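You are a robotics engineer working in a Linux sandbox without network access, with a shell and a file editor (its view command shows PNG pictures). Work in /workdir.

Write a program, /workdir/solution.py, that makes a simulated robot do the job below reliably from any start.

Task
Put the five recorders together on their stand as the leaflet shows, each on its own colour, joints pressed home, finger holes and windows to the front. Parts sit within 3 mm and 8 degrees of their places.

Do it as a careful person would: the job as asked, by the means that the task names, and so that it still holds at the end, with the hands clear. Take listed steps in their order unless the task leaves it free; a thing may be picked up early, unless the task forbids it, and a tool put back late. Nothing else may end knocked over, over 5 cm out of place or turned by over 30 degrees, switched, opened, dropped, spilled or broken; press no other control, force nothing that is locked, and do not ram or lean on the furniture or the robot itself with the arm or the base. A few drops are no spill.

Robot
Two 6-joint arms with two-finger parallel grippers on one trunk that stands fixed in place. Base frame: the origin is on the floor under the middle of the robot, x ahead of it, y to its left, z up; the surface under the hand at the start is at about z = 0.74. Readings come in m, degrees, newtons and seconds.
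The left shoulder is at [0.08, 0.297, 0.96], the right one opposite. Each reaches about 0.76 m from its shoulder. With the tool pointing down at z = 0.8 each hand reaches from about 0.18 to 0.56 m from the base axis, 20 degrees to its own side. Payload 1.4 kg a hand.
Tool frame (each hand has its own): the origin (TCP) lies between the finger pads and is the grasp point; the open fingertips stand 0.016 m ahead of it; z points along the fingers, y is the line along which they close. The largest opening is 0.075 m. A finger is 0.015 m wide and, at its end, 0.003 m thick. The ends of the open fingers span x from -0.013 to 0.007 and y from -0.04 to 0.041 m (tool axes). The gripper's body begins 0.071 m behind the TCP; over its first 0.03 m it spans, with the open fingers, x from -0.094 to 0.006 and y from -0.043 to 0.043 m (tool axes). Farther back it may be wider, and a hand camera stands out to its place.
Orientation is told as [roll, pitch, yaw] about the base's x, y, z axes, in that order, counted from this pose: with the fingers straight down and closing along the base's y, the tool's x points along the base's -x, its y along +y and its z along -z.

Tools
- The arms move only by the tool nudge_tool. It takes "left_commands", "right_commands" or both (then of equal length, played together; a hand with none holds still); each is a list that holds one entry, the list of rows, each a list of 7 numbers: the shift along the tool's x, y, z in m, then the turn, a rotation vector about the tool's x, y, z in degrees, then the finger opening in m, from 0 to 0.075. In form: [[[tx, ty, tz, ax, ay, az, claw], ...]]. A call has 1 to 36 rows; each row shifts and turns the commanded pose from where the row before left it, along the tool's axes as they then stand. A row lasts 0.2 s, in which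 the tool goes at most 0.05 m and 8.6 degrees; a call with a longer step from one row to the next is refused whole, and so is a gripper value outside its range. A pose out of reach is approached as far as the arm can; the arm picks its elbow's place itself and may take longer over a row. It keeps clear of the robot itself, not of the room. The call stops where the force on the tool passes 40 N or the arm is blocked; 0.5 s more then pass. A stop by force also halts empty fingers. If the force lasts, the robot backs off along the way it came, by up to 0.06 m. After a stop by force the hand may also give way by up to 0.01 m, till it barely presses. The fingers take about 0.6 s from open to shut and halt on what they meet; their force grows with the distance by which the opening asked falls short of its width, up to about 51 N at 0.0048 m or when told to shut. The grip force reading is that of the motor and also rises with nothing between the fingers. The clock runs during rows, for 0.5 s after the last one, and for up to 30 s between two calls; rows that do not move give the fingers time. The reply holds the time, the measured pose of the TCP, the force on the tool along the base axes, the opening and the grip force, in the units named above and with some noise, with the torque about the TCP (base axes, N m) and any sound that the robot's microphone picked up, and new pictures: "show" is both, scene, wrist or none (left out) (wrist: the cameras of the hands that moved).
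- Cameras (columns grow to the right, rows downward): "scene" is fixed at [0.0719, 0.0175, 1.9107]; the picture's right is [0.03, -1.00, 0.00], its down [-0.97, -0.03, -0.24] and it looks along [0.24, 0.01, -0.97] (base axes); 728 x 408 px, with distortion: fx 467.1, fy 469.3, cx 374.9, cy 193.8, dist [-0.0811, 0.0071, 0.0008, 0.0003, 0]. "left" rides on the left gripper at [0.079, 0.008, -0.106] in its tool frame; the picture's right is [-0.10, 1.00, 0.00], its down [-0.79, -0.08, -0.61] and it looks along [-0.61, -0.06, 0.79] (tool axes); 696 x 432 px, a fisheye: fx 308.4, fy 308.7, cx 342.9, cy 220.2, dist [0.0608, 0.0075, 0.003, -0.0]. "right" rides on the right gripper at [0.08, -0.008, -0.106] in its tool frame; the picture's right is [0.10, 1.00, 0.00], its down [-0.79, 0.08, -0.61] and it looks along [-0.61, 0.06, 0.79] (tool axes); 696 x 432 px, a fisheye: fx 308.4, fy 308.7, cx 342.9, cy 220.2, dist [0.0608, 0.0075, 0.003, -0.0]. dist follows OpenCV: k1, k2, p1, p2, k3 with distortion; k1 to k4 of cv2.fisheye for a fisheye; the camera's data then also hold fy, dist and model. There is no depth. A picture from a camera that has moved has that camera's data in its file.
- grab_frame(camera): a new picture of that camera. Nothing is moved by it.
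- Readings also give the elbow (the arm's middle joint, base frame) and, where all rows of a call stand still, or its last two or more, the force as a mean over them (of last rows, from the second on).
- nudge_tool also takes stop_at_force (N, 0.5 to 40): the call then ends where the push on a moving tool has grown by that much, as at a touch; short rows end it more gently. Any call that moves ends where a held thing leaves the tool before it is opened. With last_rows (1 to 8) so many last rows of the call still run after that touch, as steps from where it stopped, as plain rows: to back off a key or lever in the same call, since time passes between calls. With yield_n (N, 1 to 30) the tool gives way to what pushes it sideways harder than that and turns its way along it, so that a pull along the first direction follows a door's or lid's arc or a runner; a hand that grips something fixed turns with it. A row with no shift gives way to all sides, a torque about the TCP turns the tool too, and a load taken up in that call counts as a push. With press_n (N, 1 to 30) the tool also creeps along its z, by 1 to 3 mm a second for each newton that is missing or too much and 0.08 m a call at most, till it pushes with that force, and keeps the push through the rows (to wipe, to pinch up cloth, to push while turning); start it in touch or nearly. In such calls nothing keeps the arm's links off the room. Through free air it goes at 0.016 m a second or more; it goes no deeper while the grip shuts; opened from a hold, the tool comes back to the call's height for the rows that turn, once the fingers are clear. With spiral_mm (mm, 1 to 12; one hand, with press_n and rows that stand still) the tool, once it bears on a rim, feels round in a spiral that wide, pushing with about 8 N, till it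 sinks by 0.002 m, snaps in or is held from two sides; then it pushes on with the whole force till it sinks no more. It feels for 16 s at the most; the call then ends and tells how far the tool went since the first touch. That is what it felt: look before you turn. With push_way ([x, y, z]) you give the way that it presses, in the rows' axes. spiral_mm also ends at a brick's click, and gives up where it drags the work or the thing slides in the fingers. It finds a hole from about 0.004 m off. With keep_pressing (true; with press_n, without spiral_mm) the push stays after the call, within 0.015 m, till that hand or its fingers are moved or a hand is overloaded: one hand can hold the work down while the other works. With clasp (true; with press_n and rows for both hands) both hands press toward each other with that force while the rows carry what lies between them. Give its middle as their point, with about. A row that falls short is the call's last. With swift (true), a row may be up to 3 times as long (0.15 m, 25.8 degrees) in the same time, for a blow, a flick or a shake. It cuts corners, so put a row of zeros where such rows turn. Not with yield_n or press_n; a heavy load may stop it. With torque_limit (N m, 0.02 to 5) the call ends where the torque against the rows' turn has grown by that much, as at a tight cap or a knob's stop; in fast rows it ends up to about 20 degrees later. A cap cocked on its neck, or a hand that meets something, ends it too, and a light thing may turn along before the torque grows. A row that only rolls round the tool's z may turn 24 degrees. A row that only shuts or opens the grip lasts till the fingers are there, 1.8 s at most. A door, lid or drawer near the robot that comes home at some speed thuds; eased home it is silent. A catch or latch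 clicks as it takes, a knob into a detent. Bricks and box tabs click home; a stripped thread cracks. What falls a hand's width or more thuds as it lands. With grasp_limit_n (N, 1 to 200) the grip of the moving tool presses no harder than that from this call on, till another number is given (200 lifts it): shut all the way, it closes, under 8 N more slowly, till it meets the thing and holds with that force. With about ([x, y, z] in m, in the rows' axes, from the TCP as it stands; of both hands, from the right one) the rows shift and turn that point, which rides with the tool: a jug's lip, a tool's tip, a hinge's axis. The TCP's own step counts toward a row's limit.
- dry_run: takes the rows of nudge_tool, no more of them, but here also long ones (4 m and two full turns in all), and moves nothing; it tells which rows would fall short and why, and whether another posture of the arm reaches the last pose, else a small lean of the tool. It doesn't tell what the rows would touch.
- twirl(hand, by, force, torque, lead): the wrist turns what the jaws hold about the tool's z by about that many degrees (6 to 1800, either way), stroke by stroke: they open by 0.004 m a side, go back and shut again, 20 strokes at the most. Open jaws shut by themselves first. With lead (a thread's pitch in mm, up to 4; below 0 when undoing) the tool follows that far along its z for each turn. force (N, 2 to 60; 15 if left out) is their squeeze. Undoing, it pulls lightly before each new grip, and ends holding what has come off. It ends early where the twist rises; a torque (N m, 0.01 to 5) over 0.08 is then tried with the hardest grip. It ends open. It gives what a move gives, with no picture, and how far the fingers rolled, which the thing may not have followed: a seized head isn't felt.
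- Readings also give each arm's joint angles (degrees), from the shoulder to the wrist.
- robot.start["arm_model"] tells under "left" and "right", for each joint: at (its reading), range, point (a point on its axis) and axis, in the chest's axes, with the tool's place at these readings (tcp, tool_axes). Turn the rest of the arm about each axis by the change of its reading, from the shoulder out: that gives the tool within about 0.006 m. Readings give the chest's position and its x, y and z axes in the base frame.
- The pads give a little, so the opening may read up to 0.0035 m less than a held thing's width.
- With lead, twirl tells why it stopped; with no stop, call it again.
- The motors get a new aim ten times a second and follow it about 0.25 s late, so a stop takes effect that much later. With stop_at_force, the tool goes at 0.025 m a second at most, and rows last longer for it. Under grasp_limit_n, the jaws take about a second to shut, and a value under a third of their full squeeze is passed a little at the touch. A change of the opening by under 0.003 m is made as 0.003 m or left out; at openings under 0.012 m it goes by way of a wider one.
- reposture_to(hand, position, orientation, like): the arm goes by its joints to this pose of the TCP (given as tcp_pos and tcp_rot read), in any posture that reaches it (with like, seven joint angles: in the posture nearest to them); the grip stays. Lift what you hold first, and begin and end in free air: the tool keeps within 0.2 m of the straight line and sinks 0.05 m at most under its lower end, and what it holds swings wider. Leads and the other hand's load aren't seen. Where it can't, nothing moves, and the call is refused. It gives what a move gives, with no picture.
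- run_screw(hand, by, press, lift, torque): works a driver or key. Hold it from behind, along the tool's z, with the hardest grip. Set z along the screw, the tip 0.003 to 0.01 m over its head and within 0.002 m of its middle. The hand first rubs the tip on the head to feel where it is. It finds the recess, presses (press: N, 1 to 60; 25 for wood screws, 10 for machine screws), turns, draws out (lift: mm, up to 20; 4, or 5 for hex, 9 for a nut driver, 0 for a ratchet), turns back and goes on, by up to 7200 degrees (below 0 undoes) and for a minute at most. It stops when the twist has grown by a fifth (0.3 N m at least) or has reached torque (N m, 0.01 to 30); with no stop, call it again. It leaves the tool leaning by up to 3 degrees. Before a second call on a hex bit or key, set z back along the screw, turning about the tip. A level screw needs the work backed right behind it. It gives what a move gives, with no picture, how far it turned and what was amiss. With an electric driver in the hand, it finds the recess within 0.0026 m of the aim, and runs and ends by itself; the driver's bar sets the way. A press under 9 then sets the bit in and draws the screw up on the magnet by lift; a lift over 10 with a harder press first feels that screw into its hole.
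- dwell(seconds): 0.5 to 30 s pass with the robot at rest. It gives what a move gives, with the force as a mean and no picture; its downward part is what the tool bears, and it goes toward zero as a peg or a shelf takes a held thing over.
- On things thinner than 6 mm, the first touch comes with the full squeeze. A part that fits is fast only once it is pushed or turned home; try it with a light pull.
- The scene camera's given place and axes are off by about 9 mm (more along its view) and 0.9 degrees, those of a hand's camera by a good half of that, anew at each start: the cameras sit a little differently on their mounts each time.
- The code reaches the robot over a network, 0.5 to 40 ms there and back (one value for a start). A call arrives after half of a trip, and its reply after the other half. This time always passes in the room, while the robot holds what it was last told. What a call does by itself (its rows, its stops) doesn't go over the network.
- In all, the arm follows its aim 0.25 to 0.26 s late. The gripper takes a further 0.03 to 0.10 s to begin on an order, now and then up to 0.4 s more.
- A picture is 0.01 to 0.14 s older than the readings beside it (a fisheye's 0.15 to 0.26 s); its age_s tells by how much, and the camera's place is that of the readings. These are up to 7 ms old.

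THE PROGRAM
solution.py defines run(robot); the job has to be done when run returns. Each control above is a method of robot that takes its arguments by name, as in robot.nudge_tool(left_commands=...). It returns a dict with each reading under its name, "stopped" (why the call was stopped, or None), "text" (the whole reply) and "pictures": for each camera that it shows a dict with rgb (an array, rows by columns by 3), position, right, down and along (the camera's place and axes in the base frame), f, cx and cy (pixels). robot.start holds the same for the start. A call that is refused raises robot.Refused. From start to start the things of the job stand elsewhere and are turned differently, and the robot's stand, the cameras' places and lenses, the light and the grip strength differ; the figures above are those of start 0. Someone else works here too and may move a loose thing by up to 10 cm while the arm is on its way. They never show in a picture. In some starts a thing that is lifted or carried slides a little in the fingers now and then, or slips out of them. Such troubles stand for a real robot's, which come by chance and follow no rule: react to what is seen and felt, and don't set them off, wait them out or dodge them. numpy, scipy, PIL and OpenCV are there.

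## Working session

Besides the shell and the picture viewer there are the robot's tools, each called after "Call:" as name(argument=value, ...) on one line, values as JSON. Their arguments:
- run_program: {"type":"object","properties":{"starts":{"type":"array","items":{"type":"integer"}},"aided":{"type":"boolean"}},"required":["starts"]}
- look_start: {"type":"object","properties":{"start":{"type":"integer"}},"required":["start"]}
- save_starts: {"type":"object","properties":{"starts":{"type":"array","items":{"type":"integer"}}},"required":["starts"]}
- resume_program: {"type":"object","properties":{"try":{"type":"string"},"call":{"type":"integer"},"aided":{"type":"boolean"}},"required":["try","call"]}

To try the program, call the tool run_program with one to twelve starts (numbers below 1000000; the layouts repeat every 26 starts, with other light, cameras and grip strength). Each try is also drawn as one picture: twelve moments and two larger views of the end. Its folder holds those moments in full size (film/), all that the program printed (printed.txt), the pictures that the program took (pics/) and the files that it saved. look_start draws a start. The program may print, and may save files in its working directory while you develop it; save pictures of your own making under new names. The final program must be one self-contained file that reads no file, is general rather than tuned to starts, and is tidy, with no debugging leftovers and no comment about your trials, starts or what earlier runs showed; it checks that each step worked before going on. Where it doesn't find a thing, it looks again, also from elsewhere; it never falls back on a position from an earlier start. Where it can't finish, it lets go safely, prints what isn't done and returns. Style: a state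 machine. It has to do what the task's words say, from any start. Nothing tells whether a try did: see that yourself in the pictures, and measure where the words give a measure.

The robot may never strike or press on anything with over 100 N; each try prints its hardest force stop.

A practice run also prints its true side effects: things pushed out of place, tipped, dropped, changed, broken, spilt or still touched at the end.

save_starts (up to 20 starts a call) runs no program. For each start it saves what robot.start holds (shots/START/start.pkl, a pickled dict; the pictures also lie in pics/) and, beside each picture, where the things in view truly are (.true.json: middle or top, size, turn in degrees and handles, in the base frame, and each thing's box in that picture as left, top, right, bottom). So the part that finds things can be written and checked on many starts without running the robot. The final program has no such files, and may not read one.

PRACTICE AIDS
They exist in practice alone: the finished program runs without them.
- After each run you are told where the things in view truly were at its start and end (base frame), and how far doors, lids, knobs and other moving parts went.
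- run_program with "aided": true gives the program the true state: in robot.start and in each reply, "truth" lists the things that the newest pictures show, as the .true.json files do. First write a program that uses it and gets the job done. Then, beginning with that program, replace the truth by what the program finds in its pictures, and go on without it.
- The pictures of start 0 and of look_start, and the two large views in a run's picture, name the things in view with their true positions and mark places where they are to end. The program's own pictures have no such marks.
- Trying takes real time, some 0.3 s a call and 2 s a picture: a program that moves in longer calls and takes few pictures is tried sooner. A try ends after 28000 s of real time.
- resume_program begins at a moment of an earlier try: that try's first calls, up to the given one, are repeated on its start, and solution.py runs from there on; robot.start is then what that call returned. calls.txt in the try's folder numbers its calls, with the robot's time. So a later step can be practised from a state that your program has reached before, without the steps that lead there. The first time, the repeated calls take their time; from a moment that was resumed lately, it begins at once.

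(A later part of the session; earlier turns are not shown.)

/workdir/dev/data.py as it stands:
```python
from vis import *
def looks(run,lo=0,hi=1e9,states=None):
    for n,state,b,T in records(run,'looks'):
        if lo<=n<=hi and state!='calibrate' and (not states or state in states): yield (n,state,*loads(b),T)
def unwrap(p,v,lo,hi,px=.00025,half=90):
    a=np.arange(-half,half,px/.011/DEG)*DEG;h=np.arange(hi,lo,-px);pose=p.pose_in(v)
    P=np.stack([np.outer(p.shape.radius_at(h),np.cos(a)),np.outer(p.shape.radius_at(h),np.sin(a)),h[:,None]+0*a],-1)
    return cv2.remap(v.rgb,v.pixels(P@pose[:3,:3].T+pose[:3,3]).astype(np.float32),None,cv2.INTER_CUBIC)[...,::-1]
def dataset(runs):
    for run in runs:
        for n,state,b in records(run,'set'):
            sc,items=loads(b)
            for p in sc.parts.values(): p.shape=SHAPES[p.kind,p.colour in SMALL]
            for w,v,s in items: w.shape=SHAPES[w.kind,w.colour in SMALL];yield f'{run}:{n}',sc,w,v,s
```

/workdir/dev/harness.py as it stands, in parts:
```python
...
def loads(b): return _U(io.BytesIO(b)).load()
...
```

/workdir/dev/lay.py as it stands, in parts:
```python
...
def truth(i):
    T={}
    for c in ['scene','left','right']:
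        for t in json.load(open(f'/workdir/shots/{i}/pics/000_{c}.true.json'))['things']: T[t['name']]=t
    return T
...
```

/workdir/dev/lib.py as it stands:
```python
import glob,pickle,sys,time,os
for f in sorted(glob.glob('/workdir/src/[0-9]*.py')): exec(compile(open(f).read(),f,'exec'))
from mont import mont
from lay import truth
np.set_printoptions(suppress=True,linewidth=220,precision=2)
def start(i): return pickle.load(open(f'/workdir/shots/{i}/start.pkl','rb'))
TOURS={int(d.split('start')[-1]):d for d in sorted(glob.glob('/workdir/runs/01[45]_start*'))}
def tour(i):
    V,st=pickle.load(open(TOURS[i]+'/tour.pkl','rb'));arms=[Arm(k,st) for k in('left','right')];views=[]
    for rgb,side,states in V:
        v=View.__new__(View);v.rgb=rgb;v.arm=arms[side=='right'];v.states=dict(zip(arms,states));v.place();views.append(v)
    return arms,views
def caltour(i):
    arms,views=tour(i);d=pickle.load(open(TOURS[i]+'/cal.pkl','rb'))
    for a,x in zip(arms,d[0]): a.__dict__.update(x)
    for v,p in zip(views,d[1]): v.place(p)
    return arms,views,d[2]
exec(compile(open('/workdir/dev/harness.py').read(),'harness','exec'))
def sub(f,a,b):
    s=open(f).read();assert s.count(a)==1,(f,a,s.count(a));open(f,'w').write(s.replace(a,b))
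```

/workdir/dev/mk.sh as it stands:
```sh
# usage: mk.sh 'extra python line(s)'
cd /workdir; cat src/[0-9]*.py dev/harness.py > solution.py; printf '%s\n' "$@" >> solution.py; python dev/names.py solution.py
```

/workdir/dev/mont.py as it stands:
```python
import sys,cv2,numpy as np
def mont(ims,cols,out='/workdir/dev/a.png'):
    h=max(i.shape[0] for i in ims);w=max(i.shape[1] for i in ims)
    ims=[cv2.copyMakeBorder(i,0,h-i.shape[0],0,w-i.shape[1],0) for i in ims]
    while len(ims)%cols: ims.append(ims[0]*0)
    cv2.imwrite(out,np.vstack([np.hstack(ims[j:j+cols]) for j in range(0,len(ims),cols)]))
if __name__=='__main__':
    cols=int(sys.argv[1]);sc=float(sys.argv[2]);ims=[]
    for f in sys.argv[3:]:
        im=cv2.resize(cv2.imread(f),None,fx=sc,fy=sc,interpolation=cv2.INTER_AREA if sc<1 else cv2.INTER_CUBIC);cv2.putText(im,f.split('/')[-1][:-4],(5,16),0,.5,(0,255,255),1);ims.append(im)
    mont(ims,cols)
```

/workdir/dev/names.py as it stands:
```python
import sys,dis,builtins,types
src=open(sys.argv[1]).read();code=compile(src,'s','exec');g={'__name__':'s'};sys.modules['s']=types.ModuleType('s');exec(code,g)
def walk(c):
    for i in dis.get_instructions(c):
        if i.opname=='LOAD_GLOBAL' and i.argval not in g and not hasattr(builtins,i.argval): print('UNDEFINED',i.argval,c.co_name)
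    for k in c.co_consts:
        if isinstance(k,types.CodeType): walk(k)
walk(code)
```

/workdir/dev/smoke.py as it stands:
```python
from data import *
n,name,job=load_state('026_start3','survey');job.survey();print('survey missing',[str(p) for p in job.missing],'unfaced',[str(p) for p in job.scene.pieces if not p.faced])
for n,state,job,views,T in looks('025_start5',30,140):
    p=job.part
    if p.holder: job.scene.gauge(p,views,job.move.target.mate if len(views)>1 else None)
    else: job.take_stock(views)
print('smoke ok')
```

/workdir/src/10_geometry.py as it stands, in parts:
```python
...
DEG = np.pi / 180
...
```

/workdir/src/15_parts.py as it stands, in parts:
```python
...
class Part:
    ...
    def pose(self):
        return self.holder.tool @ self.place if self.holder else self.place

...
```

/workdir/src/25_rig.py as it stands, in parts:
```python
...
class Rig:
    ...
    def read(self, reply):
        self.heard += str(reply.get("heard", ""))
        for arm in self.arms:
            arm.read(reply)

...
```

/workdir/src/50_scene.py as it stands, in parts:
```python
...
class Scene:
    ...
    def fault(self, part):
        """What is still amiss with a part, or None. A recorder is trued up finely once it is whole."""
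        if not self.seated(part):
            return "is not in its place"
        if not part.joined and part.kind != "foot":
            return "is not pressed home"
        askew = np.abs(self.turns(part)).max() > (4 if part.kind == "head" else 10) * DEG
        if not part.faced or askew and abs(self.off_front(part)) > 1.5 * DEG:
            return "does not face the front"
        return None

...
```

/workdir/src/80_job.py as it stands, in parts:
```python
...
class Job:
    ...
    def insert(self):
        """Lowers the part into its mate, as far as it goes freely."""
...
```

```bash
cd /workdir/dev; cat > /tmp/far.py <<'EOF'
import sys; sys.path.insert(0,'/workdir/dev')
from lib import *
for i in range(26):
    T=truth(i); out=[]
    for n,t in (T.items() if isinstance(T,dict) else [(t['name'],t) for t in T]):
        if 'recorder' in n or n.split()[-1] in('head','foot','body'):
            c=np.array(t.get('centre',t.get('middle')))
            d=min(np.hypot(c[0]-.06,c[1]-s*.3) for s in(1,-1))
            if d>.62 or d<.2: out.append(f"{n.replace(' recorder','')} ({c[0]:.2f},{c[1]:.2f}) d{d:.2f}"+(f" y{t['yaw']:.0f}" if 'head' in n else ''))
    print(i,*out,sep=' | ')
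EOF
python /tmp/far.py
```

```text
0 | blue foot (0.23,0.28) d0.18 | green foot (0.25,-0.32) d0.19
1
2
3
4 | brown foot (0.24,-0.38) d0.20
5
6 | green head (0.75,0.36) d0.69 y150
7
8
9 | blue head (0.21,0.28) d0.15 y-82
10
11 | brown head (0.64,0.02) d0.64 y76 | blue head (0.68,0.45) d0.64 y12
12
13
14
15 | cream foot (0.25,-0.32) d0.19
16
17
18 | cream foot (0.24,-0.35) d0.18
19
20 | red foot (0.78,0.34) d0.72 | blue head (0.70,0.23) d0.65 y-1
21 | brown foot (0.21,-0.36) d0.16 | cream head (0.23,0.27) d0.17 y-44
22
23 | blue foot (0.24,0.23) d0.20
24
25
```

```bash
cd /workdir/dev; /usr/bin/time -v python smoke.py 2>&1 | egrep "survey|smoke|Maximum res|Error|Trace"; cd ..; sh dev/mk.sh "STOP=lambda job,s: job.effort[job.part]>14"; free -m; df -h /workdir | tail -1; du -sh store runs; (nohup sh -c 'while true; do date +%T; free -m | sed -n 2p; uptime; sleep 60; done' > /tmp/mem.txt 2>&1 &)
```

```text
               total        used        free      shared  buff/cache   available
Mem:            3984         379        3015          13         841        3605
Swap:              0           0           0
/dev/vda        252G   12G   70G  15% /
3.6G	store
6.7G	runs
```

```bash
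cd /workdir/dev; python smoke.py 2>&1 | tail -3
```

```text
survey missing [] unfaced ['green body', 'red foot', 'brown foot', 'blue foot', 'green foot']
smoke ok
```

Call:
run_program(starts=[14,15,16,17,19,20,23,25,11], aided=true)

```text
start 14: the program ran to its end; ended at 1598 s after 703 calls; force stops 0; side effects: none; picture: runs/028_start14/film.png
truly, at the start (base frame, m): red recorder foot middle [0.394, 0.484, 0.765], turned 133.0 degrees; cream recorder foot middle [0.241, 0.059, 0.773], turned -118.0 degrees; brown recorder foot middle [0.448, -0.433, 0.773], turned -111.0 degrees; blue recorder foot middle [0.267, 0.25, 0.773], turned 4.0 degrees; green recorder foot middle [0.301, 0.055, 0.765], turned -98.0 degrees; red recorder body middle [0.358, -0.233, 0.817], turned -74.0 degrees; red recorder head middle [0.425, 0.577, 0.753], turned 97.0 degrees; cream recorder body middle [0.426, -0.197, 0.835], turned -111.0 degrees; cream recorder head middle [0.289, 0.429, 0.755], turned 135.0 degrees; brown recorder body middle [0.434, -0.327, 0.835], turned -66.0 degrees; brown recorder head middle [0.492, 0.01, 0.755], turned -82.0 degrees; blue recorder body middle [0.43, -0.262, 0.835], turned -96.0 degrees; blue recorder head middle [0.518, 0.426, 0.755], turned -127.0 degrees; green recorder body middle [0.362, -0.299, 0.817], turned -58.0 degrees; green recorder head middle [0.28, 0.135, 0.753], turned -156.0 degrees; drying board middle [0.395, -0.264, 0.762], turned -86.0 degrees
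truly, at the end (base frame, m): red recorder foot middle [0.4, 0.198, 0.789], turned -89.0 degrees; cream recorder foot middle [0.4, 0.123, 0.797], turned -86.0 degrees; brown recorder foot middle [0.401, 0.049, 0.797], turned -80.0 degrees; blue recorder foot middle [0.401, -0.025, 0.797], turned -88.0 degrees; green recorder foot middle [0.402, -0.099, 0.789], turned -84.0 degrees; red recorder body middle [0.4, 0.198, 0.866], turned -88.0 degrees; red recorder head middle [0.4, 0.198, 0.961], turned -88.0 degrees; cream recorder body middle [0.4, 0.123, 0.896], turned -89.0 degrees; cream recorder head middle [0.4, 0.123, 1.019], turned -90.0 degrees; brown recorder body middle [0.401, 0.049, 0.896], turned -82.0 degrees; brown recorder head middle [0.401, 0.049, 1.019], turned -100.0 degrees; blue recorder body middle [0.401, -0.025, 0.896], turned -90.0 degrees; blue recorder head middle [0.401, -0.025, 1.019], turned -89.0 degrees; green recorder body middle [0.402, -0.099, 0.866], turned -88.0 degrees; green recorder head middle [0.28, 0.135, 0.753], turned -156.0 degrees; recorder stand middle [0.401, 0.05, 0.773], turned -90.0 degrees
calls 703 real 2360 wait 2211 cpu 82

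start 15: the program ran to its end; ended at 1638 s after 696 calls; force stops 0; side effects: none; picture: runs/028_start15/film.png
truly, at the start (base frame, m): red recorder foot middle [0.594, 0.112, 0.765], turned -44.0 degrees; cream recorder foot middle [0.247, -0.322, 0.773], turned 143.0 degrees; brown recorder foot middle [0.602, -0.351, 0.773], turned 143.0 degrees; blue recorder foot middle [0.292, 0.2, 0.773], turned 27.0 degrees; green recorder foot middle [0.312, -0.069, 0.765], turned -119.0 degrees; red recorder body middle [0.343, -0.232, 0.817], turned -91.0 degrees; red recorder head middle [0.349, 0.372, 0.753], turned -74.0 degrees; cream recorder body middle [0.418, -0.216, 0.835], turned -128.0 degrees; cream recorder head middle [0.317, 0.526, 0.755], turned 169.0 degrees; brown recorder body middle [0.39, -0.343, 0.835], turned -83.0 degrees; brown recorder head middle [0.518, 0.498, 0.755], turned -117.0 degrees; blue recorder body middle [0.404, -0.28, 0.835], turned -113.0 degrees; blue recorder head middle [0.362, 0.461, 0.755], turned 174.0 degrees; green recorder body middle [0.329, -0.296, 0.817], turned -75.0 degrees; green recorder head middle [0.306, 0.118, 0.753], turned 16.0 degrees; drying board middle [0.37, -0.272, 0.762], turned -103.0 degrees
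truly, at the end (base frame, m): red recorder foot middle [0.449, 0.198, 0.789], turned -91.0 degrees; cream recorder foot middle [0.45, 0.124, 0.797], turned -85.0 degrees; brown recorder foot middle [0.45, 0.05, 0.797], turned -91.0 degrees; blue recorder foot middle [0.451, -0.024, 0.797], turned -89.0 degrees; green recorder foot middle [0.45, -0.098, 0.789], turned -90.0 degrees; red recorder body middle [0.449, 0.198, 0.866], turned -90.0 degrees; red recorder head middle [0.449, 0.198, 0.961], turned -91.0 degrees; cream recorder body middle [0.45, 0.124, 0.896], turned -86.0 degrees; cream recorder head middle [0.45, 0.124, 1.019], turned -90.0 degrees; brown recorder body middle [0.45, 0.05, 0.896], turned -93.0 degrees; brown recorder head middle [0.45, 0.05, 1.019], turned -93.0 degrees; blue recorder body middle [0.451, -0.024, 0.896], turned -90.0 degrees; blue recorder head middle [0.451, -0.024, 1.019], turned -89.0 degrees; green recorder body middle [0.45, -0.098, 0.866], turned -92.0 degrees; green recorder head middle [0.451, -0.098, 0.961], turned -89.0 degrees; drying board middle [0.37, -0.272, 0.762], turned -103.0 degrees
calls 696 real 2329 wait 2194 cpu 64

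start 16: the program ran to its end; ended at 1147 s after 502 calls; force stops 0; side effects: recorder brown middle is still touched; picture: runs/028_start16/film.png
truly, at the start (base frame, m): red recorder foot middle [0.35, -0.037, 0.765], turned -172.0 degrees; cream recorder foot middle [0.363, -0.652, 0.773], turned -174.0 degrees; brown recorder foot middle [0.581, -0.244, 0.773], turned -14.0 degrees; blue recorder foot middle [0.402, 0.358, 0.773], turned -79.0 degrees; green recorder foot middle [0.499, -0.607, 0.765], turned 40.0 degrees; red recorder body middle [0.377, -0.4, 0.817], turned -87.0 degrees; red recorder head middle [0.473, 0.171, 0.753], turned -143.0 degrees; cream recorder body middle [0.451, -0.379, 0.835], turned -124.0 degrees; cream recorder head middle [0.354, 0.096, 0.755], turned 105.0 degrees; brown recorder body middle [0.43, -0.507, 0.835], turned -79.0 degrees; brown recorder head middle [0.237, -0.071, 0.755], turned -47.0 degrees; blue recorder body middle [0.441, -0.443, 0.835], turned -109.0 degrees; blue recorder head middle [0.581, 0.009, 0.755], turned 56.0 degrees; green recorder body middle [0.366, -0.465, 0.817], turned -71.0 degrees; green recorder head middle [0.284, 0.253, 0.753], turned -66.0 degrees; drying board middle [0.406, -0.438, 0.762], turned -99.0 degrees
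truly, at the end (base frame, m): red recorder foot middle [0.45, 0.048, 0.789], turned -90.0 degrees; cream recorder foot middle [0.45, -0.026, 0.797], turned -84.0 degrees; brown recorder foot middle [0.45, -0.1, 0.797], turned -101.0 degrees; blue recorder foot middle [0.451, -0.174, 0.797], turned -88.0 degrees; green recorder foot middle [0.45, -0.249, 0.789], turned -88.0 degrees; red recorder body middle [0.45, 0.048, 0.866], turned -87.0 degrees; red recorder head middle [0.473, 0.171, 0.753], turned -143.0 degrees; cream recorder body middle [0.45, -0.026, 0.896], turned -81.0 degrees; cream recorder head middle [0.354, 0.096, 0.755], turned 105.0 degrees; brown recorder body middle [0.451, -0.1, 0.925], turned -95.0 degrees; brown recorder head middle [0.237, -0.071, 0.755], turned -47.0 degrees; blue recorder body middle [0.441, -0.443, 0.835], turned -109.0 degrees; blue recorder head middle [0.232, -0.651, 0.801], turned -163.0 degrees; green recorder body middle [0.366, -0.465, 0.817], turned -71.0 degrees; green recorder head middle [0.284, 0.253, 0.753], turned -66.0 degrees; recorder stand middle [0.45, -0.1, 0.773], turned -90.0 degrees
calls 502 real 1599 wait 1488 cpu 49

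start 17: the program ran to its end; ended at 1337 s after 604 calls; force stops 0; side effects: none; picture: runs/028_start17/film.png
truly, at the start (base frame, m): red recorder foot middle [0.366, -0.11, 0.765], turned 13.0 degrees; cream recorder foot middle [0.434, -0.206, 0.773], turned -164.0 degrees; brown recorder foot middle [0.351, -0.412, 0.773], turned -90.0 degrees; blue recorder foot middle [0.377, 0.195, 0.773], turned 25.0 degrees; green recorder foot middle [0.357, -0.172, 0.765], turned 172.0 degrees; red recorder body middle [0.51, -0.355, 0.817], turned -69.0 degrees; red recorder head middle [0.425, 0.088, 0.753], turned -133.0 degrees; cream recorder body middle [0.574, -0.313, 0.835], turned -106.0 degrees; cream recorder head middle [0.62, 0.251, 0.755], turned -26.0 degrees; brown recorder body middle [0.594, -0.441, 0.835], turned -61.0 degrees; brown recorder head middle [0.516, 0.475, 0.755], turned -133.0 degrees; blue recorder body middle [0.584, -0.377, 0.835], turned -91.0 degrees; blue recorder head middle [0.4, 0.346, 0.755], turned -92.0 degrees; green recorder body middle [0.52, -0.42, 0.817], turned -53.0 degrees; green recorder head middle [0.386, -0.017, 0.753], turned 5.0 degrees; drying board middle [0.55, -0.382, 0.762], turned -81.0 degrees
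truly, at the end (base frame, m): red recorder foot middle [0.55, 0.098, 0.789], turned -90.0 degrees; cream recorder foot middle [0.55, 0.024, 0.797], turned -87.0 degrees; brown recorder foot middle [0.55, -0.05, 0.797], turned -89.0 degrees; blue recorder foot middle [0.55, -0.124, 0.797], turned -89.0 degrees; green recorder foot middle [0.55, -0.198, 0.789], turned -91.0 degrees; red recorder body middle [0.55, 0.098, 0.866], turned -91.0 degrees; red recorder head middle [0.55, 0.098, 0.961], turned -92.0 degrees; cream recorder body middle [0.55, 0.024, 0.896], turned -89.0 degrees; cream recorder head middle [0.55, 0.024, 1.019], turned -92.0 degrees; brown recorder body middle [0.55, -0.05, 0.896], turned -90.0 degrees; brown recorder head middle [0.55, -0.05, 1.019], turned -91.0 degrees; blue recorder body middle [0.55, -0.124, 0.896], turned -88.0 degrees; blue recorder head middle [0.55, -0.124, 1.019], turned -90.0 degrees; green recorder body middle [0.55, -0.198, 0.866], turned -90.0 degrees; green recorder head middle [0.55, -0.198, 0.96], turned -92.0 degrees
calls 604 real 2040 wait 1912 cpu 59

start 19: the program ran to its end; ended at 1682 s after 708 calls; force stops 0; side effects: none; picture: runs/028_start19/film.png
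truly, at the start (base frame, m): red recorder foot middle [0.262, -0.126, 0.765], turned -162.0 degrees; cream recorder foot middle [0.519, -0.331, 0.773], turned 9.0 degrees; brown recorder foot middle [0.267, -0.516, 0.773], turned 77.0 degrees; blue recorder foot middle [0.277, 0.261, 0.773], turned 82.0 degrees; green recorder foot middle [0.324, -0.192, 0.765], turned 25.0 degrees; red recorder body middle [0.374, -0.318, 0.817], turned -87.0 degrees; red recorder head middle [0.366, 0.318, 0.753], turned -38.0 degrees; cream recorder body middle [0.448, -0.297, 0.835], turned -124.0 degrees; cream recorder head middle [0.342, 0.195, 0.755], turned 15.0 degrees; brown recorder body middle [0.428, -0.425, 0.835], turned -79.0 degrees; brown recorder head middle [0.28, 0.089, 0.755], turned 20.0 degrees; blue recorder body middle [0.438, -0.361, 0.835], turned -109.0 degrees; blue recorder head middle [0.425, 0.46, 0.755], turned -61.0 degrees; green recorder body middle [0.363, -0.383, 0.817], turned -71.0 degrees; green recorder head middle [0.546, 0.29, 0.753], turned 174.0 degrees; drying board middle [0.403, -0.356, 0.762], turned -99.0 degrees
truly, at the end (base frame, m): red recorder foot middle [0.45, 0.098, 0.789], turned -93.0 degrees; cream recorder foot middle [0.45, 0.023, 0.797], turned -92.0 degrees; brown recorder foot middle [0.45, -0.05, 0.797], turned -85.0 degrees; blue recorder foot middle [0.449, -0.124, 0.797], turned -88.0 degrees; green recorder foot middle [0.449, -0.198, 0.789], turned -91.0 degrees; red recorder body middle [0.45, 0.098, 0.866], turned -93.0 degrees; red recorder head middle [0.45, 0.098, 0.961], turned -90.0 degrees; cream recorder body middle [0.45, 0.023, 0.896], turned -92.0 degrees; cream recorder head middle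 [0.45, 0.023, 1.019], turned -92.0 degrees; brown recorder body middle [0.45, -0.05, 0.896], turned -84.0 degrees; brown recorder head middle [0.45, -0.05, 1.019], turned -97.0 degrees; blue recorder body middle [0.449, -0.124, 0.896], turned -88.0 degrees; blue recorder head middle [0.449, -0.124, 1.019], turned -87.0 degrees; green recorder body middle [0.449, -0.198, 0.866], turned -92.0 degrees; green recorder head middle [0.449, -0.198, 0.96], turned -89.0 degrees; drying board middle [0.403, -0.356, 0.762], turned -99.0 degrees
calls 708 real 2335 wait 2198 cpu 68

start 20: the program ran to its end; ended at 1615 s after 693 calls; force stops 0; side effects: none; picture: runs/028_start20/film.png
truly, at the start (base frame, m): red recorder foot middle [0.776, 0.336, 0.765], turned -160.0 degrees; cream recorder foot middle [0.373, 0.011, 0.773], turned 13.0 degrees; brown recorder foot middle [0.666, -0.379, 0.773], turned 2.0 degrees; blue recorder foot middle [0.566, 0.324, 0.773], turned 36.0 degrees; green recorder foot middle [0.447, -0.08, 0.765], turned -53.0 degrees; red recorder body middle [0.442, -0.259, 0.817], turned -71.0 degrees; red recorder head middle [0.36, 0.244, 0.753], turned 64.0 degrees; cream recorder body middle [0.508, -0.219, 0.835], turned -108.0 degrees; cream recorder head middle [0.424, 0.229, 0.755], turned 60.0 degrees; brown recorder body middle [0.524, -0.348, 0.835], turned -63.0 degrees; brown recorder head middle [0.444, 0.134, 0.755], turned -124.0 degrees; blue recorder body middle [0.516, -0.283, 0.835], turned -93.0 degrees; blue recorder head middle [0.704, 0.235, 0.755], turned -1.0 degrees; green recorder body middle [0.451, -0.325, 0.817], turned -55.0 degrees; green recorder head middle [0.49, 0.497, 0.753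], turned -63.0 degrees; drying board middle [0.481, -0.288, 0.762], turned -83.0 degrees
truly, at the end (base frame, m): red recorder foot middle [0.55, 0.197, 0.789], turned -91.0 degrees; cream recorder foot middle [0.549, 0.124, 0.797], turned -88.0 degrees; brown recorder foot middle [0.551, 0.049, 0.797], turned -89.0 degrees; blue recorder foot middle [0.551, -0.024, 0.797], turned -86.0 degrees; green recorder foot middle [0.55, -0.098, 0.789], turned -90.0 degrees; red recorder body middle [0.55, 0.197, 0.866], turned -90.0 degrees; red recorder head middle [0.55, 0.197, 0.96], turned -89.0 degrees; cream recorder body middle [0.549, 0.124, 0.896], turned -91.0 degrees; cream recorder head middle [0.549, 0.124, 1.019], turned -92.0 degrees; brown recorder body middle [0.551, 0.049, 0.896], turned -90.0 degrees; brown recorder head middle [0.55, 0.049, 1.019], turned -94.0 degrees; blue recorder body middle [0.551, -0.024, 0.896], turned -86.0 degrees; blue recorder head middle [0.704, 0.235, 0.755], turned -1.0 degrees; green recorder body middle [0.55, -0.098, 0.866], turned -89.0 degrees; green recorder head middle [0.551, -0.098, 0.961], turned -90.0 degrees
calls 693 real 2430 wait 2277 cpu 81

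start 23: the program ran to its end; ended at 882 s after 371 calls; force stops 0; side effects: none; picture: runs/028_start23/film.png
truly, at the start (base frame, m): red recorder foot middle [0.317, 0.136, 0.765], turned 66.0 degrees; cream recorder foot middle [0.532, -0.013, 0.773], turned -160.0 degrees; brown recorder foot middle [0.275, -0.072, 0.773], turned 26.0 degrees; blue recorder foot middle [0.242, 0.227, 0.773], turned -28.0 degrees; green recorder foot middle [0.271, -0.302, 0.765], turned -24.0 degrees; red recorder body middle [0.384, -0.231, 0.817], turned -78.0 degrees; red recorder head middle [0.385, 0.457, 0.753], turned -1.0 degrees; cream recorder body middle [0.455, -0.2, 0.835], turned -115.0 degrees; cream recorder head middle [0.611, 0.307, 0.755], turned -92.0 degrees; brown recorder body middle [0.454, -0.33, 0.835], turned -70.0 degrees; brown recorder head middle [0.224, 0.513, 0.755], turned 179.0 degrees; blue recorder body middle [0.454, -0.265, 0.835], turned -100.0 degrees; blue recorder head middle [0.527, 0.163, 0.755], turned -55.0 degrees; green recorder body middle [0.384, -0.297, 0.817], turned -62.0 degrees; green recorder head middle [0.496, 0.564, 0.753], turned 86.0 degrees; recorder stand middle [0.4, 0.1, 0.773], turned -90.0 degrees
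truly, at the end (base frame, m): red recorder foot middle [0.399, 0.248, 0.789], turned -89.0 degrees; cream recorder foot middle [0.399, 0.174, 0.797], turned -90.0 degrees; brown recorder foot middle [0.4, 0.1, 0.797], turned -90.0 degrees; blue recorder foot middle [0.4, 0.025, 0.797], turned -92.0 degrees; green recorder foot middle [0.401, -0.048, 0.789], turned -90.0 degrees; red recorder body middle [0.399, 0.248, 0.866], turned -86.0 degrees; red recorder head middle [0.31, 0.387, 0.788], turned -110.0 degrees; cream recorder body middle [0.399, 0.174, 0.896], turned -89.0 degrees; cream recorder head middle [0.377, 0.554, 0.801], turned 164.0 degrees; brown recorder body middle [0.4, 0.1, 0.896], turned -90.0 degrees; brown recorder head middle [0.224, 0.513, 0.755], turned 179.0 degrees; blue recorder body middle [0.4, 0.025, 0.896], turned -92.0 degrees; blue recorder head middle [0.519, 0.372, 0.801], turned 122.0 degrees; green recorder body middle [0.401, -0.048, 0.866], turned -90.0 degrees; green recorder head middle [0.496, 0.564, 0.753], turned 86.0 degrees; recorder stand middle [0.4, 0.1, 0.773], turned -90.0 degrees
calls 371 real 1241 wait 1117 cpu 60

start 25: the program ran to its end; ended at 1532 s after 674 calls; force stops 0; side effects: none; picture: runs/028_start25/film.png
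truly, at the start (base frame, m): red recorder foot middle [0.343, 0.014, 0.765], turned -166.0 degrees; cream recorder foot middle [0.572, -0.226, 0.773], turned -35.0 degrees; brown recorder foot middle [0.59, -0.443, 0.773], turned 122.0 degrees; blue recorder foot middle [0.472, 0.36, 0.773], turned 178.0 degrees; green recorder foot middle [0.292, -0.029, 0.765], turned -96.0 degrees; red recorder body middle [0.407, -0.331, 0.817], turned -74.0 degrees; red recorder head middle [0.26, 0.332, 0.753], turned -158.0 degrees; cream recorder body middle [0.475, -0.294, 0.835], turned -111.0 degrees; cream recorder head middle [0.3, 0.433, 0.755], turned 166.0 degrees; brown recorder body middle [0.484, -0.424, 0.835], turned -66.0 degrees; brown recorder head middle [0.311, 0.1, 0.755], turned 146.0 degrees; blue recorder body middle [0.479, -0.359, 0.835], turned -96.0 degrees; blue recorder head middle [0.541, 0.255, 0.755], turned 162.0 degrees; green recorder body middle [0.412, -0.397, 0.817], turned -58.0 degrees; green recorder head middle [0.358, 0.245, 0.753], turned 142.0 degrees; drying board middle [0.444, -0.361, 0.762], turned -86.0 degrees
truly, at the end (base frame, m): red recorder foot middle [0.451, 0.148, 0.789], turned -88.0 degrees; cream recorder foot middle [0.451, 0.074, 0.797], turned -89.0 degrees; brown recorder foot middle [0.45, -0.001, 0.797], turned -90.0 degrees; blue recorder foot middle [0.45, -0.074, 0.797], turned -91.0 degrees; green recorder foot middle [0.449, -0.148, 0.789], turned -90.0 degrees; red recorder body middle [0.451, 0.148, 0.866], turned -90.0 degrees; red recorder head middle [0.451, 0.148, 0.961], turned -90.0 degrees; cream recorder body middle [0.451, 0.074, 0.896], turned -89.0 degrees; cream recorder head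 middle [0.449, 0.074, 1.019], turned -87.0 degrees; brown recorder body middle [0.45, -0.001, 0.896], turned -91.0 degrees; brown recorder head middle [0.45, -0.001, 1.019], turned -92.0 degrees; blue recorder body middle [0.45, -0.074, 0.896], turned -91.0 degrees; blue recorder head middle [0.45, -0.074, 1.019], turned -89.0 degrees; green recorder body middle [0.449, -0.148, 0.866], turned -90.0 degrees; green recorder head middle [0.45, -0.148, 0.961], turned -86.0 degrees; drying board middle [0.444, -0.361, 0.762], turned -86.0 degrees
calls 674 real 2292 wait 2161 cpu 67

start 11: the program ran to its end; ended at 1614 s after 680 calls; force stops 0; side effects: none; picture: runs/028_start11/film.png
truly, at the start (base frame, m): red recorder foot middle [0.351, -0.073, 0.765], turned 24.0 degrees; cream recorder foot middle [0.337, -0.255, 0.773], turned -122.0 degrees; brown recorder foot middle [0.421, -0.372, 0.773], turned -112.0 degrees; blue recorder foot middle [0.375, 0.103, 0.773], turned -32.0 degrees; green recorder foot middle [0.288, -0.375, 0.765], turned 71.0 degrees; red recorder body middle [0.504, -0.353, 0.817], turned -73.0 degrees; red recorder head middle [0.292, 0.029, 0.753], turned 180.0 degrees; cream recorder body middle [0.571, -0.316, 0.835], turned -110.0 degrees; cream recorder head middle [0.405, 0.29, 0.755], turned -52.0 degrees; brown recorder body middle [0.582, -0.446, 0.835], turned -65.0 degrees; brown recorder head middle [0.641, 0.024, 0.755], turned 76.0 degrees; blue recorder body middle [0.577, -0.381, 0.835], turned -95.0 degrees; blue recorder head middle [0.682, 0.447, 0.755], turned 12.0 degrees; green recorder body middle [0.51, -0.419, 0.817], turned -57.0 degrees; green recorder head middle [0.298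, 0.327, 0.753], turned -88.0 degrees; recorder stand middle [0.5, -0.05, 0.773], turned -90.0 degrees
truly, at the end (base frame, m): red recorder foot middle [0.499, 0.098, 0.789], turned -89.0 degrees; cream recorder foot middle [0.499, 0.024, 0.797], turned -87.0 degrees; brown recorder foot middle [0.5, -0.05, 0.797], turned -91.0 degrees; blue recorder foot middle [0.5, -0.124, 0.797], turned -90.0 degrees; green recorder foot middle [0.499, -0.197, 0.789], turned -86.0 degrees; red recorder body middle [0.499, 0.098, 0.866], turned -91.0 degrees; red recorder head middle [0.499, 0.097, 0.961], turned -92.0 degrees; cream recorder body middle [0.499, 0.024, 0.896], turned -88.0 degrees; cream recorder head middle [0.499, 0.024, 1.019], turned -88.0 degrees; brown recorder body middle [0.5, -0.05, 0.896], turned -91.0 degrees; brown recorder head middle [0.5, -0.05, 1.019], turned -92.0 degrees; blue recorder body middle [0.5, -0.124, 0.896], turned -91.0 degrees; blue recorder head middle [0.5, -0.124, 1.019], turned -90.0 degrees; green recorder body middle [0.499, -0.197, 0.866], turned -86.0 degrees; green recorder head middle [0.499, -0.197, 0.96], turned -87.0 degrees
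calls 680 real 2328 wait 2191 cpu 66
```

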